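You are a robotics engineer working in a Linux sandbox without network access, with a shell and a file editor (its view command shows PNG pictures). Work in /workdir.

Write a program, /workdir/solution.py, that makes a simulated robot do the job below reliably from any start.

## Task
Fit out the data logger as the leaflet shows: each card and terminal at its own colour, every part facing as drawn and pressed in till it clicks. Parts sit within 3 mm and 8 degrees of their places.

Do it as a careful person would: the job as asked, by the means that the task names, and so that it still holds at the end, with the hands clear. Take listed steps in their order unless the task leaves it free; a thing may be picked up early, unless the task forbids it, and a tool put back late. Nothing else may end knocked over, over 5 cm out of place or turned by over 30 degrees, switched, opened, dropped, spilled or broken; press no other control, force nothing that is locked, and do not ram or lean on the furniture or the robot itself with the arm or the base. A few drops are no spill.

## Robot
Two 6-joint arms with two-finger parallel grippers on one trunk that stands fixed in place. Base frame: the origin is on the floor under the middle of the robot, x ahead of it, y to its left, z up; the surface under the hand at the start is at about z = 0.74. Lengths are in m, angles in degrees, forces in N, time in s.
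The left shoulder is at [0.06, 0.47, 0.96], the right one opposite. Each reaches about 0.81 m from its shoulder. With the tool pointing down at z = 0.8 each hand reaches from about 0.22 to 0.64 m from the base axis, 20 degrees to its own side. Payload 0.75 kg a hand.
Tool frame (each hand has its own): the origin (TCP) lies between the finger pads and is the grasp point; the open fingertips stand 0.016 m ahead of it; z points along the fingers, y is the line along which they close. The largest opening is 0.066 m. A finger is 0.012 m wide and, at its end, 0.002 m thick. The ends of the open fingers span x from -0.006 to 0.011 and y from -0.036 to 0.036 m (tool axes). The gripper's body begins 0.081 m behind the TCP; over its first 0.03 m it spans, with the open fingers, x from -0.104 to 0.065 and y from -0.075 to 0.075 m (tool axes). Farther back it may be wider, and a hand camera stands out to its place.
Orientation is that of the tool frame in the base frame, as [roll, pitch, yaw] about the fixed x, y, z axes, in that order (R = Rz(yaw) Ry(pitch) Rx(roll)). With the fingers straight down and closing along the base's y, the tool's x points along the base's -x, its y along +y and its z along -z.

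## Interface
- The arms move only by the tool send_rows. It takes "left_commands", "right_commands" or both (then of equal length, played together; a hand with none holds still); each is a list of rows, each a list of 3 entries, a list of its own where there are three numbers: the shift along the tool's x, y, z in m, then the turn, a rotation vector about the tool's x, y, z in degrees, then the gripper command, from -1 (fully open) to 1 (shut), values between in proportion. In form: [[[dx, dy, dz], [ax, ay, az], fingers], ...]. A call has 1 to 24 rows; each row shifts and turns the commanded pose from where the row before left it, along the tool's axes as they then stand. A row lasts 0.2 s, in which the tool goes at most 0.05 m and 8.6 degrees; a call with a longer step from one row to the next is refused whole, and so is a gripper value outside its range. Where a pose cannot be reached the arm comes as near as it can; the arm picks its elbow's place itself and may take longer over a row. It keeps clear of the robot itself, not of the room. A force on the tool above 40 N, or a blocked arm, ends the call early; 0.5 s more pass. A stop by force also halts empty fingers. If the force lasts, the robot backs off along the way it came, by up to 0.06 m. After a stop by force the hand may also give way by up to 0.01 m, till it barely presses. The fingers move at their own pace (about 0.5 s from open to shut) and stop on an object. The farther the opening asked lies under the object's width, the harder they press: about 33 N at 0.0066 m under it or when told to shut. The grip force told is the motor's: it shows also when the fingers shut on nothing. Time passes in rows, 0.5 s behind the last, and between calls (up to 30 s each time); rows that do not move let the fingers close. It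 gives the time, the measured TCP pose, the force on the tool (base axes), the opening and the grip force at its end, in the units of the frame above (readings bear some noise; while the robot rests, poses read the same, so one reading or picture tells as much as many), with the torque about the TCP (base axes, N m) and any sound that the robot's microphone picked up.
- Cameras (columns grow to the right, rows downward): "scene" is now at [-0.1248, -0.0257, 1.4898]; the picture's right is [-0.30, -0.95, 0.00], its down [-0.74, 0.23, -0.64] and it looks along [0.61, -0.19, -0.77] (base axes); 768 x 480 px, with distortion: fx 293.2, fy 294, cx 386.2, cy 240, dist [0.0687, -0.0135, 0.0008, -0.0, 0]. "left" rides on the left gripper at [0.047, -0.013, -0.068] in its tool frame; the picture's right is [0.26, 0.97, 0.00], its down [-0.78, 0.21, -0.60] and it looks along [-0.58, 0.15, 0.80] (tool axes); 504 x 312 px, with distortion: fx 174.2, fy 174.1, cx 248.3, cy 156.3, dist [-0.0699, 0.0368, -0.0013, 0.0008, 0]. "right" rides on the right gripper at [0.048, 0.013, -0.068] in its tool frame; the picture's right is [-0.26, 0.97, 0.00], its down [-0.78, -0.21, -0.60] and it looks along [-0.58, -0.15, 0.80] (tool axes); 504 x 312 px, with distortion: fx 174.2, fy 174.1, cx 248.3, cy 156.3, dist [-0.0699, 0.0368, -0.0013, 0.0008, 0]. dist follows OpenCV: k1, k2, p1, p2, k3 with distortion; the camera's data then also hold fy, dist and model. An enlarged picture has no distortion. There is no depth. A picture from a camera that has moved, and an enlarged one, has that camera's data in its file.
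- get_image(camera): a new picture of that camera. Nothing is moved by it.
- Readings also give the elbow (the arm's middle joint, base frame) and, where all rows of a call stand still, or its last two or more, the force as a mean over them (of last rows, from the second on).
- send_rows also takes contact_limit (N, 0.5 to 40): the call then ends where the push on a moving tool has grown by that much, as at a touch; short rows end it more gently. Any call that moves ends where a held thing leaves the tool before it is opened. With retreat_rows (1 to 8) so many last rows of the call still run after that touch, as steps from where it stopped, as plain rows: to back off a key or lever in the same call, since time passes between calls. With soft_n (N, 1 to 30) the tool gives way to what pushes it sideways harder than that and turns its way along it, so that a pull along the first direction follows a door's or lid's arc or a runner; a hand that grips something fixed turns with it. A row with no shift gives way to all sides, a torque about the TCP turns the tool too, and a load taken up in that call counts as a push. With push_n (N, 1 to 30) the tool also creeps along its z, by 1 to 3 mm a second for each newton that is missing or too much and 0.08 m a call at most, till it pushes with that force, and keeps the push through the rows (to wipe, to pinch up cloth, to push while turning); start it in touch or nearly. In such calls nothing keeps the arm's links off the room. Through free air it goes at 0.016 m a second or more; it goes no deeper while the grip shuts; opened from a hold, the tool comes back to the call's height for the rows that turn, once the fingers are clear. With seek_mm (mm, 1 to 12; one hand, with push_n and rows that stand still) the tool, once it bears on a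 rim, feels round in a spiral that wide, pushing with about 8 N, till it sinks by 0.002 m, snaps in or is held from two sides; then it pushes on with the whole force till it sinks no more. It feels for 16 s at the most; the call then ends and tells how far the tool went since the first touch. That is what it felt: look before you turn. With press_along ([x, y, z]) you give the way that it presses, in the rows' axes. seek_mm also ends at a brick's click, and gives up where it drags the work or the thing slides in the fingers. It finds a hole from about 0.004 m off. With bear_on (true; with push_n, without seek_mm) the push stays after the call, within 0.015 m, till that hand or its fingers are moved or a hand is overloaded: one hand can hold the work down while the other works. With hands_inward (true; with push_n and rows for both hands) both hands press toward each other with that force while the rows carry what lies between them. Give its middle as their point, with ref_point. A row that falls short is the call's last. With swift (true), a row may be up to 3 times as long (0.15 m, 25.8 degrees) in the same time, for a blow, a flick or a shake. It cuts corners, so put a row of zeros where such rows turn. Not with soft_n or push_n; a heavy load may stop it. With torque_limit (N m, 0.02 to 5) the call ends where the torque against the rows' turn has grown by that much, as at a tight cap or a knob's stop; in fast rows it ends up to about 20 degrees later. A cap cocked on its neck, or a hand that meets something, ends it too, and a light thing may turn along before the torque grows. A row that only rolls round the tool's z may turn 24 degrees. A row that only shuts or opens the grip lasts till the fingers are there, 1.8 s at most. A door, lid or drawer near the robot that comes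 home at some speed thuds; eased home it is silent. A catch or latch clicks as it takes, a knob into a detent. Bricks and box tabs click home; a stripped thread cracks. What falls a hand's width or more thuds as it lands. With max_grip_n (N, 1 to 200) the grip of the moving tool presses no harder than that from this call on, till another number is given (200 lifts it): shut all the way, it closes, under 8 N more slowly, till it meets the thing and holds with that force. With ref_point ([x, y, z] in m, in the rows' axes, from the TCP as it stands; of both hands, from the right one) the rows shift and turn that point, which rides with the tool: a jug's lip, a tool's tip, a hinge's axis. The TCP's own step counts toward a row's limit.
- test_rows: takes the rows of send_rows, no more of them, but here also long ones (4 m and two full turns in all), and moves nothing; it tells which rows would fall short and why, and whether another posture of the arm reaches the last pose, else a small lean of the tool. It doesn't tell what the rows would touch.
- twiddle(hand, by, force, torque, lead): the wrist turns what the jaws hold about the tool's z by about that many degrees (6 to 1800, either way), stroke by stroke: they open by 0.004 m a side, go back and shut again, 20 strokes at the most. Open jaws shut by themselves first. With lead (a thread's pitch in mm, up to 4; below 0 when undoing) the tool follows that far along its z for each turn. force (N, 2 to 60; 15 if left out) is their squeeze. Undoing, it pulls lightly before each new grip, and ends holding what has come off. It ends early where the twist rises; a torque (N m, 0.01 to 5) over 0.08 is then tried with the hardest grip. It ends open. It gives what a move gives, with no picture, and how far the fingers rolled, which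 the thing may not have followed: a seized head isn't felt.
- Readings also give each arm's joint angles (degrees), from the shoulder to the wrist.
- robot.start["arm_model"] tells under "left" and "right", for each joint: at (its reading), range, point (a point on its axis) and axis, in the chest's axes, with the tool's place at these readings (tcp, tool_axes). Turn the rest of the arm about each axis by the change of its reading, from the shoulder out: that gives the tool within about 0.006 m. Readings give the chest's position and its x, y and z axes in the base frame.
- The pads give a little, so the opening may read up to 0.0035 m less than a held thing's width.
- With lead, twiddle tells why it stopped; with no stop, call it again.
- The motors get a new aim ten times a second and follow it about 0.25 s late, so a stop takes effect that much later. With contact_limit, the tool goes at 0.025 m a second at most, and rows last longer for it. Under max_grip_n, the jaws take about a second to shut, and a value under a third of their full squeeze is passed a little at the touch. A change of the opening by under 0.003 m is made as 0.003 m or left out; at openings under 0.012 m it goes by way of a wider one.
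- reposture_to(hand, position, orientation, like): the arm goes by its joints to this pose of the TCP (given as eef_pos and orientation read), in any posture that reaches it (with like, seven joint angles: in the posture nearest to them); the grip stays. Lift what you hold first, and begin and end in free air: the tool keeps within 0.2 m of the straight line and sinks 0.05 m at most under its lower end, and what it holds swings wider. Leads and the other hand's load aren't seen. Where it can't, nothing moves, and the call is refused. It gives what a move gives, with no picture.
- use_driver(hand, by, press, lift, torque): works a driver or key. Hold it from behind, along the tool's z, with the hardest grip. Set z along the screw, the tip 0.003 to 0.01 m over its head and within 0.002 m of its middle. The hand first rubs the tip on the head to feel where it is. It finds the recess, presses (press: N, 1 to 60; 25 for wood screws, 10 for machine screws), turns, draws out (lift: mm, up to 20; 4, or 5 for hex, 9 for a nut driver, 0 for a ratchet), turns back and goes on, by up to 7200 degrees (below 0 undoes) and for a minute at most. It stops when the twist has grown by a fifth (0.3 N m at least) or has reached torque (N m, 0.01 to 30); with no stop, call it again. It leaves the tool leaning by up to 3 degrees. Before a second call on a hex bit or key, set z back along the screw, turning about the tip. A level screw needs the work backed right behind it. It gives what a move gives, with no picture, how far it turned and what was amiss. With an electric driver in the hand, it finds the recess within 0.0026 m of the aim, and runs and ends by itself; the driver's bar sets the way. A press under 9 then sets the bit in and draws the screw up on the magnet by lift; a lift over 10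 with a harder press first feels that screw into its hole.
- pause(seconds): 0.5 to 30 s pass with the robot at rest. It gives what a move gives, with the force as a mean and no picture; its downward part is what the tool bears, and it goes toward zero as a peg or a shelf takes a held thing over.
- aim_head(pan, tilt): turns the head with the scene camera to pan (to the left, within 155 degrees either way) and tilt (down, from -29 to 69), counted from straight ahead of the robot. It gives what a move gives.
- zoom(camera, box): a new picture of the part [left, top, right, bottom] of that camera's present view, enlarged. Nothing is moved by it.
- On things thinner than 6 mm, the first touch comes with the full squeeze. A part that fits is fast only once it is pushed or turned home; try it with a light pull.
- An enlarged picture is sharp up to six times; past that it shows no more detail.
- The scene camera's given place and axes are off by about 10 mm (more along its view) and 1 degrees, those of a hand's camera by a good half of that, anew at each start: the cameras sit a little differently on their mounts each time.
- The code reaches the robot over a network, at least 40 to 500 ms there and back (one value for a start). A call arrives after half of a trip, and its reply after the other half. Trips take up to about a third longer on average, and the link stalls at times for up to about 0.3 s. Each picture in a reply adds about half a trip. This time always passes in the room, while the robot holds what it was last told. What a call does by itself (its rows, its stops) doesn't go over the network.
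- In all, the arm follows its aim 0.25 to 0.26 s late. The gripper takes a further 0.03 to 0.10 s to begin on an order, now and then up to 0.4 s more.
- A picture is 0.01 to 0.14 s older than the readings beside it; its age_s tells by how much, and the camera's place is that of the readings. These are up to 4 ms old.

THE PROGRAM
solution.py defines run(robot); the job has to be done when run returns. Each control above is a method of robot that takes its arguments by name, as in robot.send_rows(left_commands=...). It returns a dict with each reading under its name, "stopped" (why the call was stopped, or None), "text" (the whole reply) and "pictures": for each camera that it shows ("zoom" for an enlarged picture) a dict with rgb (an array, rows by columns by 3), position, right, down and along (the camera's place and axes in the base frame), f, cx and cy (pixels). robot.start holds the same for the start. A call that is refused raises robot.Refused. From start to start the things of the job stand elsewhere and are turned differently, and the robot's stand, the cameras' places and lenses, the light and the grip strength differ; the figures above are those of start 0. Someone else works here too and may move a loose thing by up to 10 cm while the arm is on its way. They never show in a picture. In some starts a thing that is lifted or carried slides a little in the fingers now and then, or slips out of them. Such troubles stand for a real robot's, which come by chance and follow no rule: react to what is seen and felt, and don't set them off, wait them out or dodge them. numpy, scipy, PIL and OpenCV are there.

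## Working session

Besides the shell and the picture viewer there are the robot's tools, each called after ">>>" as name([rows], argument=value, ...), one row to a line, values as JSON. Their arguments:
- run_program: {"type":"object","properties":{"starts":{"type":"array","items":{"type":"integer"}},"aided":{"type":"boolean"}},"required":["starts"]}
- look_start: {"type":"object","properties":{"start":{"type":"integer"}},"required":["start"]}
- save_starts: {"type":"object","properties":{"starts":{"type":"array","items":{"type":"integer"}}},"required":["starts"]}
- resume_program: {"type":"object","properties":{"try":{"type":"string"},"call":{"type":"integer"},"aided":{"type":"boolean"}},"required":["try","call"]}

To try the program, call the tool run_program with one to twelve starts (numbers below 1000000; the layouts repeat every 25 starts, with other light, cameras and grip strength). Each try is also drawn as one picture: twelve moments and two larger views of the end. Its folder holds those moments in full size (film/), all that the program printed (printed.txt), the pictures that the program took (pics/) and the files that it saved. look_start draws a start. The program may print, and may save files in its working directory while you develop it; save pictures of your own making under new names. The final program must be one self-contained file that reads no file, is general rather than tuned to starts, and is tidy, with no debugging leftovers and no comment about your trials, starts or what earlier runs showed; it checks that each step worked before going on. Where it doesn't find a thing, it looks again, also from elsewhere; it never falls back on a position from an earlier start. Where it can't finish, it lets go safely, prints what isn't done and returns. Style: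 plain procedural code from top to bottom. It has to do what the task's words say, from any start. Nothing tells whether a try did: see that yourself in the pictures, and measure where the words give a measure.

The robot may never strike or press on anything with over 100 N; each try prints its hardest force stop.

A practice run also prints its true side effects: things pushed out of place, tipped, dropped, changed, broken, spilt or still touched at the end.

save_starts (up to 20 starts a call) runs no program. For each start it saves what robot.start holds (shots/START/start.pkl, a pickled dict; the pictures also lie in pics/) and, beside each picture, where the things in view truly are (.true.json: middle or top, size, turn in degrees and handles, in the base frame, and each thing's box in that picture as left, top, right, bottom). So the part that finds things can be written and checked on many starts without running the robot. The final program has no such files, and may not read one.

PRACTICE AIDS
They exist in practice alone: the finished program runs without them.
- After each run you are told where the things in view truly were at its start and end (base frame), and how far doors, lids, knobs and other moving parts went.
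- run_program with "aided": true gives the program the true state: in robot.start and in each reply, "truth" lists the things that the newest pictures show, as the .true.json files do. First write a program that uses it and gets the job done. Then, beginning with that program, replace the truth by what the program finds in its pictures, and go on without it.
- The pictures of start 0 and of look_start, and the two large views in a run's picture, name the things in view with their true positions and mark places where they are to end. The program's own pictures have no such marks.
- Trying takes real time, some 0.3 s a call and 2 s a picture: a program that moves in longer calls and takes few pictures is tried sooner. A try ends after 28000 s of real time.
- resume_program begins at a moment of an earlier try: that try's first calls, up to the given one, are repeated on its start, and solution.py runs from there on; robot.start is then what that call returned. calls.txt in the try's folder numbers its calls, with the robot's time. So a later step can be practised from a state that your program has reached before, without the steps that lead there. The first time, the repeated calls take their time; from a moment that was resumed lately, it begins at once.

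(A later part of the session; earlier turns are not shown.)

```bash
cd /workdir/src; cat c_vision.py d_arms.py
```

```text
# ---------------------------------------------------------------- laying shapes on pictures

def camera_pose(picture):
    axes = np.c_[picture['right'], picture['down'], picture['along']]
    return pose(Rotation.from_matrix(axes).as_matrix(), np.array(picture['position']) * 1000)


def tone_of(rgb):
    return cv2.GaussianBlur(np.log(rgb.astype(np.float32) + 25), (0, 0), 0.8)


def tint_of(rgb):
    tone = np.log(cv2.GaussianBlur(rgb, (0, 0), 1).astype(np.float32) + 8)
    return tone[..., [0, 2]] - tone[..., 1:2]


def flow_of(tone, grain):
    """The edges at each pixel as a vector at twice their angle, of length near 1 where they are clear."""
    dx, dy = cv2.Sobel(tone, cv2.CV_32F, 1, 0) / 4, cv2.Sobel(tone, cv2.CV_32F, 0, 1) / 4
    xx, xy, yy = (dx * dx).sum(2), (dx * dy).sum(2), (dy * dy).sum(2)
    return (np.dstack([xx - yy, 2 * xy]) / (xx + yy + grain ** 2)[..., None]).astype(np.float32)


def make_view(camera, picture, T, cover=()):
    """An enlarged picture, taken from T with the shapes of cover in the way, made ready for finding edges."""
    rgb = np.ascontiguousarray(picture['rgb'])
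    tone = tone_of(rgb)
    grain = 2.0 * np.median(norm(tone[2:] - tone[:-2], axis=2)) + 0.01
    return dict(camera=camera, rgb=rgb, tone=tone, grain=grain, flow=flow_of(tone, 2 * grain), T=T, cover=list(cover),
                f=float(picture['f']), c=np.array([picture['cx'], picture['cy']], float))


def project(view, P):
    Q = apply(inv(view['T']), P)
    return Q[..., :2] / np.maximum(Q[..., 2:], 1e-3) * view['f'] + view['c']


def inside(view, uv, margin=4):
    height, width = view['rgb'].shape[:2]
    return (uv > margin).all(-1) & (uv < [width - 1 - margin, height - 1 - margin]).all(-1)


def sample(image, uv):
    flat = uv.astype(np.float32).reshape(-1, uv.shape[-2], 2)
    out = cv2.remap(image, flat, None, cv2.INTER_LINEAR, borderMode=cv2.BORDER_REPLICATE)
    return out.reshape(uv.shape[:-1] + image.shape[2:])


def hidden(P, eye, shapes):
    """Which of the points P lie behind or in one of the solids, seen from the eye."""
    out = np.zeros(len(P), bool)
    ray = P - eye
    length = norm(ray, axis=1)
    for s in shapes:
        if s['planes'] is None:
            continue
        low, high = s['corners'].min(0), s['corners'].max(0)
        middle = (low + high) / 2 - eye
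        along = np.clip(ray @ middle / length ** 2, 0, 1)
        near = np.flatnonzero(~out & (norm(along[:, None] * ray - middle, axis=1) < norm(high - low) / 2))
        if len(near):
            a = s['planes'][:, :3] @ eye + s['planes'][:, 3] + 0.01
            b = ray[near] @ s['planes'][:, :3].T
            t = -a / np.where(np.abs(b) < 1e-9, 1e-9, b)
            out[near] = np.where(b <= -1e-9, t, 0).max(1).clip(0) < np.where(b > -1e-9, t, 1).min(1).clip(None, 1)
    return out


def edge_points(shapes, T, view, gap=5.0):
    """Points about gap pixels apart on the edges that the view shows of the shapes at T; their pixels and normals."""
    edges = np.concatenate([s['edges'] for s in shapes])
    sharp = np.concatenate([s['sharp'] for s in shapes])
    eye = apply(inv(T), view['T'][:3, 3])
    facing = (unit(eye - edges[:, 0])[:, None] * edges[:, 2:]).sum(2)
    index = np.flatnonzero(np.where(sharp, facing.max(1) > 0.03, facing[:, 0] * facing[:, 1] < 0))
    a, b = edges[index, 0], edges[index, 1]
    steps = norm(np.cross(b - a, unit(a + b - 2 * eye)), axis=1) * view['f'] / norm((a + b) / 2 - eye, axis=1) / gap
    marks = np.arange(0.5, steps.sum())
    k = np.searchsorted(np.cumsum(steps), marks)
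    part = (np.cumsum(steps)[k] - marks) / steps[k]
    P, way = a[k] + (b - a)[k] * part[:, None], unit(b - a)[k]
    uv = project(view, apply(T, P))
    keep = np.flatnonzero(inside(view, uv))
    lifted = P[keep] + 0.3 * unit(eye - P[keep])
    keep = keep[~hidden(lifted, eye, shapes) & ~hidden(apply(T, lifted), view['T'][:3, 3], view['cover'])]
    tangent = unit(project(view, apply(T, P[keep] + 0.1 * way[keep])) - uv[keep])
    view['last'] = index[k][keep], part[keep]  #D
    return P[keep], uv[keep], tangent[:, ::-1] * [1, -1]


def find_edges(view, uv, normal, reach):
    """For each point the offsets along its normal of the steps in colour near it, and how clear they are."""
    offsets = np.arange(-reach - 2, reach + 2.1, 1.0)
    across = uv[:, None] + offsets[:, None] * normal[:, None]
    along = normal[:, None, ::-1] * [1, -1]
    profile = sum(sample(view['tone'], across + k * along) for k in (-2, -1, 0, 1, 2)) / 5
    slope = norm(profile[:, 2:] - profile[:, :-2], axis=2)
    a, b, c = slope[:, :-2], slope[:, 1:-1], slope[:, 2:]
    peak = (b >= a) & (b > c)
    place = offsets[2:-2] + np.where(peak, 0.5 * (c - a) / np.maximum(2 * b - a - c, 1e-6), 0)
    clear = peak * b ** 3 / (b ** 3 + view['grain'] ** 3)
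    return place, clear * (0.5 + 0.5 * b / (b + 4 * view['grain']))


def fit(shapes, T, views, spread, pivot, x, reaches=(6, 3)):
    """Refines the nudge x of T till the shapes' edges lie on those of the views.

    Gives the nudge, the share of the edges that were found, and the information matrix."""
    prior = inv(spread)
    score, H = 0.0, prior
    for reach in reaches:
        sets = [(view, *edge_points(shapes, nudged(T, x, pivot), view)) for view in views]
        sets = [(view, P, uv, normal, *find_edges(view, uv, normal, reach)) for view, P, uv, normal in sets
                if len(P) > 8]
        if not sets:
            return x, 0.0, prior
        for blur in np.geomspace(reach / 2, max(0.8, reach / 6), 6):
            H, g, hits = prior.copy(), -prior @ x, []
            for view, P, first, normal, place, clear in sets:
                X = apply(nudged(T, x, pivot), P)
                uv = project(view, X)
                gaps = place - ((uv - first) * normal).sum(1)[:, None]
                pulls = clear * np.exp(-0.5 * (gaps / blur) ** 2)
                total = pulls.sum(1)
                gap, weight = (pulls * gaps).sum(1) / (total + 1e-9), total / (total + 0.15) / (3 * blur ** 2)
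                depth = (X - view['T'][:3, 3]) @ view['T'][:3, 2]
                d = np.c_[normal * view['f'], -((uv - view['c']) * normal).sum(1)] @ view['T'][:3, :3].T
                J = np.c_[d, np.radians(np.cross(X - pivot - x[:3], d))] / depth[:, None]
                H += J.T @ (J * weight[:, None])
                g += J.T @ (gap * weight)
                hits.append(pulls.max(1))
            x = x + np.linalg.solve(H, g)
            score = np.concatenate(hits).mean()
    return x, score, H


def edge_hits(view, uv, normal):
    """How well the view shows an edge at each of these pixels."""
    place, clear = find_edges(view, uv, normal, 2)
    return (clear * np.exp(-0.5 * place ** 2)).max(1)


def evidence(shapes, T, view):
    """How many more of the shapes' edge points the view shows than it lacks, roughly."""
    _, uv, normal = edge_points(shapes, T, view, 2.0)
    return (edge_hits(view, uv, normal) - 0.3).sum() if len(uv) > 7 else 0.0


def agreement(shapes, T, view):
    """How well a close view shows the shapes at T, by those edges that it would not show without them.

    The edges of their main direction count for no more than the rest."""
    _, uv, normal = edge_points(shapes, T, view, 2.0)
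    shown = len(uv) / (len(edge_points(shapes, T, dict(view, cover=[]), 2.0)[0]) + 1)
    fresh = view['known'].query(np.c_[uv, 2 * doubled(normal)])[0] > 2.2
    if fresh.sum() < 25:
        return 0.0
    hits, ways = edge_hits(view, uv[fresh], normal[fresh]), doubled(normal[fresh])
    alike = ways @ ways.T > 0.7
    main = alike[alike.sum(1).argmax()]
    return np.sqrt(hits[main].sum() * hits[~main].sum() / (main.sum() + 2) / ((~main).sum() + 2)) * min(0.4 + shown, 1)


def doubled(normal):
    """Directions in the form of a view's flow, in which opposite ones are the same."""
    return np.c_[normal[:, 0] ** 2 - normal[:, 1] ** 2, 2 * normal[:, 0] * normal[:, 1]].astype(np.float32)


def locate(shapes, T, views, spread, pivot, count=4000):
    """Searches the poses near T, within the covariance spread about the pivot, for the one that the views show."""
    sets = []
    for view in views:
        P, uv, normal = edge_points(shapes, T, view, 3.0)
        chosen = RANDOM.permutation(len(P))[:160]
        if len(P) > 8:
            sets.append((view, P[chosen], doubled(normal[chosen])))
    if not sets:
        return dict(T=T, x=np.zeros(6), score=0.0, merit=0.0, H=inv(spread))
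    root = np.linalg.cholesky(spread)
    view, P, _ = sets[0]
    trial = project(view, apply(nudged(T, RANDOM.normal(size=(50, 6)) @ root.T, pivot), P))
    scatter = np.median(norm(trial - np.median(trial, 0), axis=2))
    best = np.zeros((1, 6))
    for size, keep in ((1.3, 60), (0.4, 30), (0.15, count)):
        Z = best[RANDOM.integers(len(best), size=count)] + size * RANDOM.normal(size=(count, 6))
        poses, blur = nudged(T, Z @ root.T, pivot), float(np.clip(size * scatter / 6, 1.2, 8))
        merit = sum((sample(cv2.GaussianBlur(view['flow'], (0, 0), blur), project(view, apply(poses, P))) * way)
                    .sum(2).mean(1) for view, P, way in sets)
        best = Z[np.argsort(-merit * np.exp(-0.004 * (Z ** 2).sum(1)))[:keep]]
    pixels = project(sets[0][0], apply(nudged(T, best[:400] @ root.T, pivot), sets[0][1]))
    fresh, results = np.ones(len(pixels), bool), [fit(shapes, T, views, spread, pivot, np.zeros(6))]
    while fresh.any() and len(results) < 4:
        k = fresh.argmax()
        fresh &= norm(pixels - pixels[k], axis=2).mean(1) > 3
        results.append(fit(shapes, T, views, spread, pivot, root @ best[k]))
    merit, x, score, H = max(((r[1] - 0.002 * r[0] @ inv(spread) @ r[0], *r) for r in results), key=first_of)
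    return dict(T=nudged(T, x, pivot), x=x, score=score, merit=merit, H=H)


# ---------------------------------------------------------------- the arms

SIDE = {'left': 1, 'right': -1}
LOW = np.array([-175, -104, 12, -175, 0, -175])
HIGH = np.array([175, 70, 178, 175, 126, 175])
SAG = np.array([0, -1.1, -0.45, 0, 0, 0])  # how far the command must lead each joint against its weight
STICTION = np.array([0.04, 0.6, 0.2, 0.0, 0.05, 0.0])  # and how much farther to set it going
STIFFNESS = np.array([5.5, 5.1, 4.8, 1.1, 2.3, 0.7])  # N m a degree
ARMS = {hand: dict(grip=-1.0, lead=SAG, slack=np.zeros(6), adrift=True, held=None, error=np.zeros(9),
                   doubt=np.diag(np.square([1.5, 1.5, 2, 2.5, 2.5, 2.5, 10, 10, 5]))) for hand in SIDE}


def frames(hand, q):
    """The frames of the six joints and of the tool, for one set of joint angles or many."""
    q, s = np.asarray(q, float), SIDE[hand]
    waist = shift(60, 470 * s, 960) @ spin(2, -s * q[..., 0])
    shoulder = waist @ spin(1, q[..., 1])
    elbow = shoulder @ shift(60, 0, 300) @ spin(1, q[..., 2])
    forearm = elbow @ shift(z=300) @ spin(2, -s * q[..., 3])
    wrist = forearm @ spin(1, q[..., 4])
    roll = wrist @ spin(2, -s * q[..., 5])
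    return waist, shoulder, elbow, forearm, wrist, roll, roll @ shift(z=199.7)


def jacobian(hand, point=(0, 0, 0)):
    """The shift of a point of the tool, and the tool's turn, for each degree of each joint."""
    F, s = frames(hand, ARMS[hand]['q'] + ARMS[hand]['error'][:6]), SIDE[hand]
    axes = np.array([-s * F[k][:3, 2] if k in (0, 3, 5) else F[k][:3, 1] for k in range(6)])
    levers = np.array([apply(F[6], point) - F[k][:3, 3] for k in range(6)])
    return np.r_[np.radians(np.cross(axes, levers)).T, axes.T]


def solve_joints(hand, T):
    """The joint angles that put an ideal arm's tool at T; where that is too far, the arm is stretched."""
    s = SIDE[hand]
    d = T[..., :3, 3] - 199.7 * T[..., :3, 2] - [60, 470 * s, 960]
    upper, offset = np.hypot(60, 300), np.arctan2(60, 300)
    cosine = ((d ** 2).sum(-1) - upper ** 2 - 300 ** 2) / (600 * upper)
    bend = np.arccos(cosine.clip(-1, 1))
    lift = np.arctan2(np.hypot(d[..., 0], d[..., 1]), d[..., 2])
    lift = lift - np.arctan2(300 * np.sin(bend), upper + 300 * np.cos(bend))
    heading = np.arctan2(d[..., 1], d[..., 0])
    R = spin(1, -np.degrees(lift + bend)) @ spin(2, -np.degrees(heading)) @ T
    return np.degrees(np.stack([-s * heading, lift - offset, bend + offset, -s * np.arctan2(R[..., 1, 2], R[..., 0, 2]),
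                                np.arccos(R[..., 2, 2].clip(-1, 1)), -s * np.arctan2(R[..., 2, 1], -R[..., 2, 0])], -1))


def tool_at(hand, q):
    """Where the tool truly is when the joints read q, by what the hand's camera has shown of the arm's errors."""
    error = ARMS[hand]['error']
    return shift(*error[6:]) @ frames(hand, q + error[:6])[6]


def joints_for(hand, T):
    """What the joints read when the tool truly is at T."""
    error = ARMS[hand]['error']
    q = solve_joints(hand, shift(*-error[6:]) @ T) - error[:6]
    return (q + 180) % 360 - 180


def tool_now(hand):
    return tool_at(hand, ARMS[hand]['q'])


def tool_doubt(hand):
    """How the tool's true pose hangs on the arm's errors, and how uncertain it therefore is."""
    J = np.c_[jacobian(hand), np.eye(6)[:, :3]]
    return J, J @ ARMS[hand]['doubt'] @ J.T + doubt([0.3, 0.3, 0.3, 0.1, 0.1, 0.1])


def leaning(heading, lean, flip=0):
    """The tool pointing down and leaning toward the heading; with a flip of 180 its camera is on the upper side."""
    return spin(2, heading) @ spin(1, 180 - np.asarray(lean, float)) @ spin(2, flip)


def note_pose(hand, T):
    """Takes in a read pose of the tool. The farther the arm has gone, the less its known errors hold."""
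    arm = ARMS[hand]
    q = solve_joints(hand, T)
    travel = min(np.abs(q - arm.get('q', q)).max(), 40.0)
    arm['read'], arm['q'] = T, q
    if np.trace(tool_doubt(hand)[1][:3, :3]) < 36:
        arm['doubt'] = arm['doubt'] + np.diag(np.square([0.02, 0.03, 0.04, 0.07, 0.06, 0.07, 0.1, 0.1, 0.1])) * travel


def note_reply(reply):
    for hand in SIDE:
        turn = Rotation.from_euler('xyz', reply[hand + '_orientation'], degrees=True).as_matrix()
        note_pose(hand, pose(turn, np.array(reply[hand + '_eef_pos']) * 1000))
        ARMS[hand]['width'] = reply[hand + '_gripper_width'] * 1000
        ARMS[hand]['force'] = np.array(reply[hand + '_force'])
    WORLD['clicks'] += 'snap' in str(reply.get('heard'))
    if reply.get('heard'): print('  heard', reply['heard'])  #D
    return reply


def jump(robot, hand, q):
    """Goes by the joints to q, which also makes the commanded pose known. Tells whether it got there."""
    arm = ARMS[hand]
    slack = np.clip(8 * (q - arm['q']), -STICTION, STICTION)
    T = frames(hand, np.maximum(q + SAG + slack, LOW + 4))[6]
    angles = Rotation.from_matrix(T[:3, :3]).as_euler('xyz', degrees=True)
    try:
        reply = note_reply(robot.reposture_to(hand=hand, position=(T[:3, 3] / 1000).tolist(),
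                                              orientation=angles.tolist(), like=np.insert(q, 2, 0).tolist()))
    except robot.Refused:
        print('  refused', hand, arm['q'].round(), q.round(), sys.exc_info()[1])  #D
        return False
    arm.update(aim=T, lead=SAG, slack=slack, adrift=bool(reply['stopped']) or np.abs(q - arm['q'])[:3].max() > 4)
    if arm['adrift']: print('  jump stop', hand, q.round(), (q - arm['q']).round(1), arm['force'], reply['text'][:200])  #D
    return not arm['adrift']


def anchor(robot, hand):
    """After a stop, which leaves the commanded pose unknown, commands the arm to stay where it is."""
    arm = ARMS[hand]
    if arm['adrift'] and not jump(robot, hand, arm['q']):
        arm.update(aim=arm['read'], adrift=False)


def between(hand, a, b, pace):
    """Joint angles from a to b, a left out, so close that the tool goes less than pace and 7.5 degrees at a time."""
    T = frames(hand, np.linspace(a, b, 21))[6]
    D = inv(T[:-1]) @ T[1:]
    count = 20 * max(norm(D[:, :3, 3], axis=1).max() / pace, norm(turn_of(D), axis=1).max() / 7.5)
    return np.linspace(a, b, int(count) + 2)[1:]


def send(robot, hand, commands, pace=6.0, hold=1):
    """Commands the joints through these angles, by rows in whole tenths of a mm. Tells whether the arm kept up."""
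    arm, rows = ARMS[hand], []
    for q in commands:
        for T in frames(hand, between(hand, solve_joints(hand, arm['aim']), np.maximum(q, LOW + 4), pace))[6]:
            step = inv(arm['aim']) @ T
            step[:3, 3] = step[:3, 3].round(1)
            rows.append([(step[:3, 3] / 1000).tolist(), turn_of(step).tolist(), arm['grip']])
            arm['aim'] = arm['aim'] @ step
    rows += [[[0, 0, 0], [0, 0, 0], arm['grip']]] * hold
    for k in range(0, len(rows), 24):
        reply = note_reply(robot.send_rows(**{hand + '_commands': rows[k:k + 24]}))
        if reply['stopped']:
            break
    arm['adrift'] = bool(reply['stopped']) or np.abs(solve_joints(hand, arm['aim']) - arm['q'])[:3].max() > 6
    if arm['adrift']: print('  stop', hand, arm['force'], (solve_joints(hand, arm['aim']) - arm['q']).round(1), reply['text'][:200])  #D
    return not arm['adrift']


def glide(robot, hand, height):
    """Takes the tool straight up through free air, as far as the arm can follow."""
    anchor(robot, hand)
    arm, commands = ARMS[hand], []
    last = arm['q']
    for z in np.arange(5, height + 1, 5):
        q = joints_for(hand, shift(z=z) @ tool_now(hand))
        if np.abs(q - last).max() > 30 or (q < LOW).any() or (q > HIGH + 10).any():
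            break
        arm['slack'] = np.clip(arm['slack'] + 8 * (q - last), -STICTION, STICTION)
        commands.append(q + arm['lead'] + arm['slack'])
        last = q
    send(robot, hand, commands, 8)


def steer(robot, hand, T, points):
    """One small step that takes the points, which ride with the tool, toward their places at T.

    Shoulder and elbow stick when they turn back, so the other joints stand in for them where they can."""
    anchor(robot, hand)
    arm, now, middle = ARMS[hand], tool_now(hand), np.mean(points, 0)
    x = np.r_[apply(T, middle) - apply(now, middle), turn_of(T @ inv(now))] * [0.6, 0.6, 1, 0.6, 0.6, 0.6]
    fineness = 1 / np.array([0.3, 0.3, 0.6] + [18 / max(norm(points - middle, axis=1).max(), 30)] * 3)
    A, b = jacobian(hand, middle) * fineness[:, None], x * fineness
    command, options = solve_joints(hand, arm['aim']), []
    arm['slack'][1] = min(arm['slack'][1], (command - arm['q'] - SAG)[1] + 0.3)
    for free in ([1, 1, 1, 1, 1, 1], [1, 0, 1, 1, 1, 1], [1, 1, 0, 1, 1, 1], [1, 0, 0, 1, 1, 1]):
        step = np.linalg.solve((A * free).T @ (A * free) + 0.2 * np.eye(6), (A * free).T @ b)
        options.append((((A @ step - b) ** 2).sum() + 5 * (step[1] < 0) + 5 * (step[2] * arm['slack'][2] < 0), step))
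    step = min(options, key=first_of)[1]
    step = step / max(np.abs(step).max() / 4, 1)
    before, arm['slack'] = arm['slack'], np.clip(arm['slack'] + 8 * step, -STICTION, STICTION)
    return send(robot, hand, [command + step + arm['slack'] - before])


def gap_to(hand, T, points):
    """How far the points that ride with the tool are off their plumb lines at T at worst, and how high the lowest is."""
    gaps = apply(tool_now(hand), points) - apply(T, points)
    return norm(gaps[:, :2], axis=1).max(), gaps[:, 2].min()


def bearing(hand):
    """Whether something pushes the tool up with more than the joints' friction would feign."""
    return ARMS[hand]['force'][2] > 4.5


def sink(robot, hand, T, points, pace):
    """Lowers the points that ride with the tool to their places at T, or till it bears. Gives the height that is left."""
    arm, behind, allowed = ARMS[hand], 0.0, 0.7
    for _ in range(50):
        off, high = gap_to(hand, T, points)
        off = max(off, norm(turn_of(T @ inv(tool_now(hand)))) - 0.6)
        if high < -1.5 or max(off, high) < allowed or behind > (1.5 if bearing(hand) else 10):
            break
        step = np.clip(high - off, 0.3, pace) * (high > -0.5)
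        if not steer(robot, hand, shift(z=high - step) @ T, points):
            break
        gone = high - gap_to(hand, T, points)[1]
        trace('sink', hand, T, points)  #D
        behind = 0.0 if gone > max(step / 2, 0.5) else behind + step - gone
        allowed += 0.07 * (high < 2)
        if not behind and not bearing(hand):
            arm['lead'] = np.clip(solve_joints(hand, arm['aim']) - arm['q'] - arm['slack'], SAG - 1, SAG + 1)
    return gap_to(hand, T, points)[1]


def feel(robot, hand, T, points):
    """Lowers the points to their places at T. Where they bear on a rim, it leads them round in a widening spiral."""
    touches = 0
    for _ in range(25):
        high = gap_to(hand, T, points)[1]
        touches += bearing(hand)
        if high < 0.5 or touches > 12:
            break
        aside = circle(0, 0, 0, np.clip(touches / 4 - 0.5, 0, 2))[3 * touches % 16]
        if not steer(robot, hand, shift(*aside) @ shift(z=high - (0.2 if bearing(hand) else 1.8)) @ T, points):
            break
        trace('feel', hand, T, points)  #D


def relax(robot, hand):
    """Takes the load off the joints, so that the tool stays where it is when it lets go."""
    anchor(robot, hand)
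    arm = ARMS[hand]
    arm['slack'] = np.zeros(6)
    send(robot, hand, [arm['q'] + arm['lead']])


def slide(robot, hand, way, limit, point, shake=0.0, slant=(0, 0)):
    """Moves the tool up or down its plumb line by way, or till something clicks or withstands a force of limit.

    A command beyond an obstacle would push the soft arm aside. So where the tool is held up, each joint is wound up
    for its share of a push at the point, along that line or by slant aside of it, while a smaller force circles round
    to shake the part free. Tells whether it went all the way."""
    anchor(robot, hand)
    arm, start, clicks, up = ARMS[hand], tool_now(hand), WORLD['clicks'], np.sign(way)
    lead = solve_joints(hand, arm['aim']) - arm['q'] - arm['slack']
    arm['slack'] = np.clip(8 * (joints_for(hand, shift(z=3 * up) @ start) - arm['q']), -STICTION, STICTION)
    round_about = np.r_[circle(0, 0, 0, 1)[::2], [[1, 0, 0], [0, 0, 0]]]
    gone, moved_by, effort = 0.0, 2.0 * (up > 0), 0.0
    for _ in range(45):
        if gone > abs(way) - 1 or effort > limit or WORLD['clicks'] > clicks or norm(arm['force']) > 34:
            break
        step = np.clip(moved_by + 1, 0.5, min(3, abs(way) - gone))
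        forces = effort * unit(np.r_[slant, up])[None]
        if shake and moved_by < 1 and effort < 22:
            forces = forces + min(shake * effort, 4) * round_about
        q = joints_for(hand, shift(z=up * (gone + step)) @ start) + lead + arm['slack']
        if not send(robot, hand, q + np.degrees(forces @ jacobian(hand, point)[:3]) / 1000 / STIFFNESS):
            break
        moved_by = up * (apply(tool_now(hand), point) - apply(start, point))[2] - gone
        if VERBOSE: print('    slide', round(effort, 1), (apply(tool_now(hand), point) - apply(start, point)).round(1), turn_of(tool_now(hand) @ inv(start)).round(1), arm['force'])  #D
        gone += moved_by
        effort = max(effort + min(3 - 1.3 * moved_by, 3.5), 0)
    print('  slid', round(up * gone, 1), 'of', round(way, 1), 'effort', round(effort, 1), arm['force'], (apply(tool_now(hand), point) - apply(start, point))[:2].round(1))  #D
    relax(robot, hand)
    return gone > abs(way) - 1


def set_fingers(robot, hand, opening):
    """Opens the fingers to that width, or shuts them with 0. Gives the width that they have come to."""
    anchor(robot, hand)
    ARMS[hand]['grip'] = float(np.clip(1 - opening / 33, -1, 1))
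    send(robot, hand, [], hold=4)
    return ARMS[hand]['width']


def finger_shapes(width):
    """The fingers, each a wedge on a thick root, so far as they hide things from their hand's camera."""
    wedge, root = ((-27, 19, 4, 28, -40), (-3.3, 8.3, -0.5, 2.6, 16.7)), ((-28, 34, 7, 26, -60), (-27, 26, 6, 26, -42))
    return [loft(*[ring(x0, x1, *sorted([s * (width / 2 + inner), s * (width / 2 + outer)]), z)
                   for x0, x1, inner, outer, z in piece]) for piece in (wedge, root) for s in (-1, 1)]


def finger_outline(width):
    """The fingers' edges as their own hand's camera sees them."""
    edge = np.array([[13.7, 15.5, -15], [7.5, 1.76, 16], [7.5, 0, 16], [-2.3, 0, 16], [-18.8, 4.5, -30]])
    return [line(((edge + [0, width / 2, 0]) * [1, s, 1])[::s], (1, 0, 0)) for s in (-1, 1)]
```

```bash
cd /workdir/src; cat e_see.py e_seek.py
```

```text
# ---------------------------------------------------------------- looking

LENSES = {}
GREYS = {}


def zoom(robot, camera, T, point, times):
    """An enlarged picture round the point, from the camera that is at T."""
    lens = LENSES[camera]
    Q = apply(inv(T), point)
    xy = Q[:2] / max(Q[2], 1e-3)
    r2 = min(xy @ xy, 2.0)
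    middle = xy * (1 + lens['dist'][0] * r2 + lens['dist'][1] * r2 ** 2) * lens['f'] + [lens['cx'], lens['cy']]
    size = np.array(lens['rgb'].shape[1::-1])
    half = size / times / 2
    middle = np.clip(middle, half, size - half)
    return robot.zoom(camera=camera, box=np.r_[middle - half, middle + half].round().astype(int).tolist())['pictures']['zoom']


def hand_view(robot, hand, point, times):
    """A view of the point from the hand's camera, placed where that camera is believed to be."""
    arm = ARMS[hand]
    picture = zoom(robot, hand, tool_now(hand) @ arm['mount'], point, times)
    note_pose(hand, camera_pose(picture) @ inv(arm['told']))
    return make_view(hand, picture, tool_now(hand) @ arm['mount'], moved(finger_shapes(arm['width']), tool_now(hand)))


def find_mount(robot, hand):
    """Finds where the hand's camera really sits, from the outline of the open fingers."""
    arm = ARMS[hand]
    arm['mount'] = arm['told']
    view = dict(hand_view(robot, hand, apply(tool_now(hand), (2, 0, 5)), 1.7), T=arm['told'], cover=[])
    outline = finger_outline(arm['width'])
    P, _, normal = edge_points(outline, np.eye(4), view, 8)
    grey = view['tone'].mean(2)
    grey = cv2.GaussianBlur(np.minimum(grey, np.percentile(grey, 15) + 0.5), (0, 0), 2.5)
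    shifts = np.mgrid[-20:21:2, -20:21:2, -20:21:2].reshape(3, -1).T
    uv = project(view, P + shifts[:, None])
    best = shifts[(sample(grey, uv - 5 * normal) - sample(grey, uv + 5 * normal)).mean(1).argmax()]
    x, score, _ = fit(outline, np.eye(4), [view], doubt([8, 8, 8, 0.4, 0.4, 0.4]), arm['told'][:3, 3],
                      np.r_[best, 0, 0, 0], (16, 8, 4))
    arm['mount'] = inv(nudged(np.eye(4), x, arm['told'][:3, 3])) @ arm['told']
    print('  mount', hand, x.round(1), round(score, 2))  #D
    return score > 0.5


def scene_view(robot, point, times):
    picture = zoom(robot, 'scene', WORLD['scene'] @ WORLD['head'], point, times)
    return make_view('scene', picture, WORLD['scene'] @ camera_pose(picture))


def note_grey(view):
    """Notes the tint in which the view's camera shows the grey jig."""
    P = apply(WORLD['chassis'], np.mgrid[-120:105:8, -290:290:8, 1:2].reshape(3, -1).T)
    uv = project(view, P[~hidden(P, view['T'][:3, 3], moved(standing_shapes(), WORLD['chassis']) + view['cover'])])
    if inside(view, uv).sum() > 50:
        GREYS[view['camera']] = np.median(sample(tint_of(view['rgb']), uv[None, inside(view, uv)])[0], 0)


def find_chassis(robot):
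    """Finds the chassis with the scene camera, and that camera's error from the chassis' standing level."""
    shapes = FIXTURE + [s for y in RACK for s in moved(PARTS[0]['shapes'], shift(y=y))]
    for pan, tilt in ((-3, 48), (-20, 45), (15, 45)):
        robot.aim_head(pan=pan, tilt=tilt)
        WORLD['head'] = camera_pose(robot.get_image(camera='scene')['pictures']['scene'])
        T = shift(540, 0, TABLE + JIG) @ shift(y=700 * np.tan(np.radians(pan)))
        view = scene_view(robot, T[:3, 3], 2.0)
        T = locate(shapes, T, [view], doubt([45, 70, 8, 1, 1, 6]), T[:3, 3], 25000)['T']
        views = [scene_view(robot, apply(T, (0, y, 20)), 4.5) for y in (-110, 140)]
        found = locate(shapes, T, views, doubt([5, 5, 5, 1, 1, 1]), T[:3, 3])
        print('  chassis', found['T'][:3, 3].round(1), turn_of(found['T']).round(1), round(found['score'], 2))  #D
        if found['score'] > 0.4:
            T, eye = found['T'], WORLD['head'][:3, 3]
            tilted = Rotation.align_vectors([[0, 0, 1]], [T[:3, 2]])[0].as_rotvec(degrees=True)
            level = nudged(np.eye(4), np.r_[0, 0, 0, 0.7 * tilted], eye)
            middle = apply(level, T[:3, 3])
            WORLD['chassis'] = shift(middle[0], middle[1], TABLE + JIG) @ spin(2, turn_of(T)[2])
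            WORLD['scene'] = WORLD['chassis'] @ inv(T)
            note_grey(dict(view, T=WORLD['scene'] @ view['T']))
            return True
    return False


def track_chassis(robot):
    """Looks whether the jig, which stands loose, has been pushed aside, and takes along what stands in it."""
    middle = WORLD['chassis'][:3, 3]
    view = dict(scene_view(robot, middle + [0, 20, 20], 4), cover=loose_shapes())
    found = locate(standing_shapes(), WORLD['chassis'], [view], doubt([4, 4, 0.1, 0.03, 0.03, 1]), middle, 3000)
    x = found['x'] * [1, 1, 0, 0, 0, 1]
    if found['score'] > 0.35 and norm(x * [1, 1, 0, 0, 0, 3]) > 1.5:
        print('  jig moved', x.round(1), round(found['score'], 2))  #D
        WORLD['chassis'] = nudged(WORLD['chassis'], x, middle)
        for part in PARTS:
            if part['lodged']:
                part['T'] = nudged(part['T'], x, middle)
        for arm in ARMS.values():
            arm['doubt'][6:, 6:] += np.outer(x[:3], x[:3])


def take_bearings(robot, hand, point, but=None):
    """Corrects what is known of the arm's errors by where its camera sees the fixture round the point."""
    arm, view = ARMS[hand], hand_view(robot, hand, point, 1.6)
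    cover = loose_shapes(but)
    if arm['held']:
        cover += moved(arm['held']['shapes'], tool_now(hand) @ arm['hold'])
    shapes, covered = standing_shapes(but), dict(view, cover=view['cover'] + cover)
    if len(edge_points(shapes, WORLD['chassis'], covered)[0]) < 250:
        return False
    known = arm['doubt']
    for pushed in (0, 8):
        arm['doubt'] = known + np.diag([0, 0, 0, 0, 0, 0, 1, 1, 0.1]) * pushed ** 2
        J, spread = tool_doubt(hand)
        found = locate(shapes, WORLD['chassis'], [covered], spread, tool_now(hand)[:3, 3],
                       20000 if np.trace(spread) > 120 else 3000)
        print('  bearings', hand, found['x'].round(1), round(found['score'], 2), 'prior', np.sqrt(np.diag(spread)).round(1))  #D
        if found['score'] > 0.35:
            break
    else:
        arm['doubt'] = known
        return False
    if (np.abs(apply(inv(WORLD['chassis']), point)[:2]) < [68, 100]).all():  # the chassis has play in its jig
        shapes = [s for s in shapes if (np.abs(s['corners'][:, :2]) < [69, 101]).all()]
        x, _, H = fit(shapes, WORLD['chassis'], [covered], spread, tool_now(hand)[:3, 3], found['x'])
        if np.abs(x - found['x']).max() > 0.4: print('  chassis alone', (x - found['x']).round(1))  #D
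        found.update(T=nudged(WORLD['chassis'], x, tool_now(hand)[:3, 3]), H=H)
    if hand not in GREYS:
        note_grey(dict(view, T=WORLD['chassis'] @ inv(found['T']) @ view['T']))
    true = WORLD['chassis'] @ inv(found['T']) @ tool_now(hand)
    gain = arm['doubt'] @ J.T @ inv(J @ arm['doubt'] @ J.T)
    for _ in range(3):
        now = tool_now(hand)
        arm['error'] = arm['error'] + gain @ np.r_[true[:3, 3] - now[:3, 3], turn_of(true @ inv(now))]
    arm['doubt'] = arm['doubt'] - gain @ (J @ arm['doubt'] @ J.T - inv(found['H']) * 4 - doubt([0.3] * 3 + [0.15] * 3)) @ gain.T
    return True


def part_view(robot, camera, part, T):
    """A close view of the part at T, with the other things that may be in the way."""
    if camera == 'scene':
        view = scene_view(robot, middle_of(part, T), 6)
    else:
        eye = tool_now(camera) @ ARMS[camera]['mount']
        rays = unit(apply(inv(eye) @ T, part['corners']))
        middle = unit(rays.min(0) + rays.max(0))
        times = np.clip(0.75 * middle[2] ** 2 / (norm(rays - middle, axis=1).max() + 0.05), 1.2, 4)
        view = hand_view(robot, camera, apply(eye, 100 * middle), times)
    others = moved(standing_shapes(part), WORLD['chassis']) + loose_shapes(part)
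    _, uv, normal = edge_points(others, np.eye(4), view, 1.5)
    return dict(view, cover=view['cover'] + others[1:], known=cKDTree(np.c_[uv, 2 * doubled(normal)]))


def see_held(robot, hand):
    """Finds how the part sits in the fingers, between which it may have slid and swung. Tells whether it was seen."""
    arm = ARMS[hand]
    part, view = arm['held'], part_view(robot, hand, arm['held'], tool_now(hand) @ arm['hold'])
    tool = tool_now(hand)
    found = dict(score=0.0)
    for play in (1, 3):
        spread = doubt([1.5 * play, 0.6, 1.5 * play, 1.5, 3 * play, 1.5], tool)
        trial = locate(part['shapes'], tool @ arm['hold'], [view], spread, apply(tool, TIP), 2500 * play)
        for _ in range(3):
            if norm(trial['x']) > 1.5:
                again = locate(part['shapes'], trial['T'], [view], doubt([1, 0.3, 1, 0.5, 2, 0.5], tool), apply(tool, TIP), 800)
                trial = again if again['score'] > trial['score'] - 0.01 else dict(trial, x=np.zeros(6))
        print('  held', np.r_[apply(inv(tool) @ trial['T'] @ inv(arm['hold']), TIP) - TIP, turn_of(inv(tool) @ trial['T'] @ inv(arm['hold']))].round(1), round(trial['score'], 2))  #D
        found = trial if trial['score'] > found['score'] + 0.04 else found
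        if found['score'] > 0.6:
            break
    if found['score'] > 0.4:
        arm['hold'] = inv(tool) @ found['T']
    return found['score'] > 0.4


# ---------------------------------------------------------------- finding loose parts

def likeness(view, part):
    """For each pixel of the view, how well it has the part's colour."""
    tint = np.array(TINTS[part['name']])
    off = norm(tint_of(view['rgb']) - GREYS[view['camera']] - tint, axis=2) / (0.08 + 0.14 * norm(tint))
    return np.exp(-0.5 * off ** 2).astype(np.float32)


def inner_pixels(part, T, view, outline):
    """Pixels on the part's coloured body that lie well off its edges."""
    corners = part['shapes'][0]['corners']
    uv = project(view, apply(T, RANDOM.uniform(corners.min(0) + 0.5, corners.max(0) - 0.5, (80, 3))))
    return uv[np.argsort(-norm(uv[:, None] - outline, axis=2).min(1))[:16]]


def explained(view, part):
    """Where a wide view shows the edges of known things, or something large that stands beside the jig."""
    chassis = WORLD['chassis']
    odd = (norm(tint_of(view['rgb']) - GREYS[view['camera']] - TINTS['table'], axis=2) > 0.2).astype(np.uint8)
    jig = project(view, apply(chassis, FIXTURE[0]['corners'])).clip(-9999, 9999)
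    cv2.fillConvexPoly(odd, cv2.convexHull(jig.astype(np.int32)), 0)
    mask = cv2.dilate(cv2.morphologyEx(cv2.medianBlur(odd, 9), cv2.MORPH_OPEN, np.ones((45, 45))), np.ones((5, 5)))
    shapes = moved(standing_shapes(part), chassis) + loose_shapes(part)
    columns, rows = edge_points(shapes, np.eye(4), dict(view, cover=[]), 2)[1].round().astype(int).T
    mask[rows, columns] = 1
    return cv2.dilate(mask, np.ones((5, 5)))


def value_at(view, image, points):
    """What the image, which matches the view, holds at each of the points; 0 outside it."""
    uv = project(view, points)
    seen = inside(view, uv, 10)
    columns, rows = (uv * seen[:, None]).astype(int).T
    return image[rows, columns] * seen


def tinted(view, part, points):
    """Which of the points the view shows near something of the part's colour."""
    return value_at(view, cv2.dilate(cv2.blur(likeness(view, part), (5, 5)), np.ones((21, 21))), points) > 0.4


def scan(part, view, lies):
    """Poses in which a wide view might show the part lying about in one of these ways, each with its merit."""
    flow = flow_of(tone_of(cv2.medianBlur(view['rgb'], 5)), 0.8 * view['grain'])
    like = likeness(view, part) * (1 - norm(flow, axis=2))
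    if norm(TINTS[part['name']]) < 0.2:
        flow *= 1 - explained(view, part)[..., None]
    flow = cv2.GaussianBlur(flow, (0, 0), 1.0)
    x, y = np.mgrid[-350:215:2, -400:400:2].reshape(2, -1)
    places = apply(WORLD['chassis'], np.c_[x, y, np.where((np.abs(x) < 68) & (np.abs(y) < 100), BOARD, -JIG / 2)])
    busy = value_at(view, cv2.blur(norm(flow, axis=2), (31, 31)), places + [0, 0, 8])
    places = places[tinted(view, part, places + [0, 0, 8]) & (busy > 0.08)]
    cells = places // [100 if view['camera'] == 'scene' else 40]
    gap = max(3, np.ptp(part['corners'], axis=0).max() / 18)
    found = []
    for cell in np.unique(cells, axis=0):
        here = places[(cells == cell).all(1)]
        moves = (project(view, here) - project(view, here.mean(0)))[:, None]
        for T in shift(*here.mean(0)) @ lies:
            _, uv, normal = edge_points(part['rough'], T, dict(view, cover=[]), gap)
            if len(uv) > 10:
                merit = (sample(flow, moves + uv) * doubled(normal)).sum(2).mean(1)
                merit *= sample(like, moves + inner_pixels(part, T, view, uv)).mean(1)
                found.append((merit.max(), shift(*here[merit.argmax()] - here.mean(0)) @ T))
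    return found


def middle_of(part, T=None):
    return apply(part['T'] if T is None else T, part['middle'])


def turned(part, T, turn):
    """The pose T turned about the part's middle, along the part's own axes."""
    return T @ shift(*part['middle']) @ turn @ shift(*-part['middle'])


def apart(A, B):
    """The angle between two poses."""
    return norm(turn_of(A @ inv(B)), axis=-1)


def rested(part, T, eye):
    """The pose T moved along the line of sight to where the part rests on what is under it."""
    ground = cv2.erode(np.minimum(height_maps(part, grow=(1,))[0], TABLE + JIG + BOARD), np.ones((3, 3)))
    points = apply(T, np.r_[part['corners'], (part['corners'] + part['middle']) / 2])
    steps = np.arange(25, -25, -0.5)[:, None] * unit(middle_of(part, T) - eye)
    gaps = np.sort(above(ground, points + steps[:, None]), axis=1)[:, :3].mean(1)
    return shift(*steps[np.argmax(gaps > 0)]) @ T if gaps.max() > 0 else T


def weigh_twins(part, T, view):
    """Adds what the view says of the part's look-alike poses at T to its votes, and gives the likeliest of them."""
    if len(part['twins']) == 1:
        return T
    poses = T @ part['twins']
    part['votes'] += [(P, evidence(part['holes'], P, view)) for P in poses]
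    tally = np.array([sum(value for voted, value in part['votes'] if apart(voted, P) < 35) for P in poses])
    first, second = np.argsort(-tally, kind='stable')[:2]
    part.update(margin=tally[first] - tally[second], rival=poses[second])
    print('    twins', tally.round(1))  #D
    return poses[first]


def confirm(part, T, view):
    """How sure it is, by its edges and its colour, that a close view shows the part near T; and its pose there."""
    turn, middle = min(7, 250 / np.ptp(part['corners'], axis=0).max()), middle_of(part, T)
    level = locate(part['rough'], T, [view], doubt([3, 3, 3, 0.7, 0.7, turn]), middle, 1500)['T']
    tilted = locate(part['rough'], level, [view], doubt([2, 2, 2, 8, 8, turn]), middle, 2500)['T']
    score, T = max((agreement(part['rough'], level, view), level),
                   (agreement(part['rough'], tilted, view) - 0.04, tilted), key=first_of)
    if score <= 0:
        return 0.0, T
    if len(part['twins']) > 1 and score > 0.3:
        twin = max(T @ part['twins'], key=lambda P: evidence(part['holes'], P, view))
        twin = locate(part['shapes'], twin, [view], doubt([1, 1, 1, 3, 3, 3]), middle, 500)['T']
        score, T = max((score, T), (agreement(part['shapes'], twin, view), twin), key=first_of)
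    outline = edge_points(part['rough'], T, dict(view, cover=[]), 3)[1]
    like = sample(likeness(view, part), inner_pixels(part, T, view, outline)[None]).mean()
    return score * min(0.3 + 2 * like, 1), T


def seat_of(part, T):
    """The home or card place in which the part at T stands, fully or part way, if any."""
    places = WORLD['chassis'] @ np.array(part['homes'] + list(CARD_PLACES) * (part['name'] in SLOTS))
    offsets = middle_of(part, T) - apply(places, part['middle'])
    near = (norm(offsets[:, :2], axis=1) < 7) & (offsets[:, 2] > -6) & (offsets[:, 2] < part['depth'] + 3)
    near &= apart(places, T) < 9
    return places[near.argmax()] if near.any() else None


def candidates(part, views, lies):
    """The few different poses that the wide views suggest most."""
    found = sorted((pair for view in views for pair in scan(part, view, lies)), key=first_of, reverse=True)
    chosen = []
    for merit, T in found[:400]:
        close = [U for U in chosen if norm(middle_of(part, T) - middle_of(part, U)) < 20]
        if len(chosen) < 14 and merit > 0.4 * found[0][0] and len(close) < 6 \
                and all(apart(T @ part['twins'], U).min() > 25 for U in close):
            chosen.append(T)
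    return chosen


def best_of(robot, camera, part, guesses):
    """Looks closely at each guess. Gives the best score, with its pose and its view."""
    views, results = [], [(0.0, None, None)]
    for T in guesses:
        middle = middle_of(part, T)
        view = next((view for point, view in views if norm(point - middle) < (60 if camera == 'scene' else 20)), None)
        if view is None:
            if max(results, key=first_of)[0] > 0.62:
                continue
            view = part_view(robot, camera, part, T)
            views.append((middle, view))
        results.append((*confirm(part, T, view), view))
    if len(results) > 1: print('  scores', part['name'], np.round([r[0] for r in results[1:]], 2))  #D
    return max(results, key=first_of)


def wide_views(robot):
    return [scene_view(robot, apply(WORLD['chassis'], (-65, y, 0)), 900 / LENSES['scene']['f']) for y in (-190, 170)]


def find(robot, part, views=None):
    """Finds the part: where it was last known, else in a card's place, else lying flat, else lying anyhow.

    It looks with the camera of the wide views, if such are given. Tells whether it found the part."""
    camera, size = views[0]['camera'] if views else 'scene', np.ptp(part['corners'], axis=0).max()
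    best = best_of(robot, camera, part, [] if part['T'] is None else [part['T']])
    for stage, enough in enumerate((0.52, 0.52, 0.56 * (norm(TINTS[part['name']]) > 0.2))):
        if best[0] >= enough or best[0] > 0.45 and seat_of(part, best[1]) is not None:
            break
        views = views or wide_views(robot)
        if stage == 0:
            places = WORLD['chassis'] @ CARD_PLACES[:8 * (part['name'] in SLOTS)]
            guesses = [T for view in views for T in places[tinted(view, part, apply(places, (-20, 0, 68)))]]
        elif stage == 1:
            period = 180 if len(part['twins']) > 1 or len(part['homes']) > 1 else 360
            turns = spin(2, np.arange(0, period, min(12, 400 / size)))
            guesses = candidates(part, views, np.concatenate([turns @ rest for rest in part['rests']]))
        else:
            lies = [spin(2, RANDOM.uniform(0, 360)) @ resting(part['shapes'], part['middle'], up)
                    for up in RANDOM.normal(size=(1000, 3))]
            guesses = candidates(part, views, np.array(lies))
        score, T, view = best_of(robot, camera, part, guesses)
        if score > 0.3 and stage > 0:
            score, T = max((score, T), confirm(part, turned(part, T, spin(2, 180)), view), key=first_of)
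        if score > best[0] + 0.03:
            best, part['votes'] = (score, T, view), []
    score, T, view = best
    if score < 0.4:
        part.update(T=None, lodged=False, votes=[])
        return False
    T = weigh_twins(part, T, view)
    part['lodged'] = seat_of(part, T) is not None
    part['T'] = T if part['lodged'] else rested(part, T, view['T'][:3, 3])
    print('  found', part['name'], round(score, 2), middle_of(part).round(1), turn_of(part['T']).round(), part['lodged'], round(part['margin'], 1))  #D
    return True


def see_loose(robot, hand, part):
    """Where the hand's camera shows the part, by that arm's reckoning; None if it isn't about where it was."""
    middle = middle_of(part)
    take_bearings(robot, hand, middle, part)
    view = part_view(robot, hand, part, part['T'])
    turn = min(4, 200 / np.ptp(part['corners'], axis=0).max())
    spread = doubt([2, 2, 2, 3, 3, turn]) + np.pad(tool_doubt(hand)[1][:3, :3], (0, 3))
    results = [locate(part['shapes'], part['T'], [view], spread, middle, 6000)]
    if len(part['twins']) > 1 and not part['lodged'] and (part['margin'] < 6 or results[0]['merit'] < 0.65):
        rolls = turned(part, part['T'], np.array([np.eye(4), spin(0, 90), spin(1, 90), spin(2, 90)]))
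        results += [locate(part['rough'], T, [view], spread, middle, 6000) for T in rolls]
    found = results[np.argmax([r['merit'] - 0.04 * (k > 1) for k, r in enumerate(results)])]
    print('  seen', found['x'].round(1), np.round([r['merit'] for r in results], 2), round(agreement(part['rough'], found['T'], view), 2))  #D
    if found['merit'] < 0.42:
        return None
    T = weigh_twins(part, found['T'], view)
    part['T'] = shift(*middle - middle_of(part, T)) @ T
    return T
```

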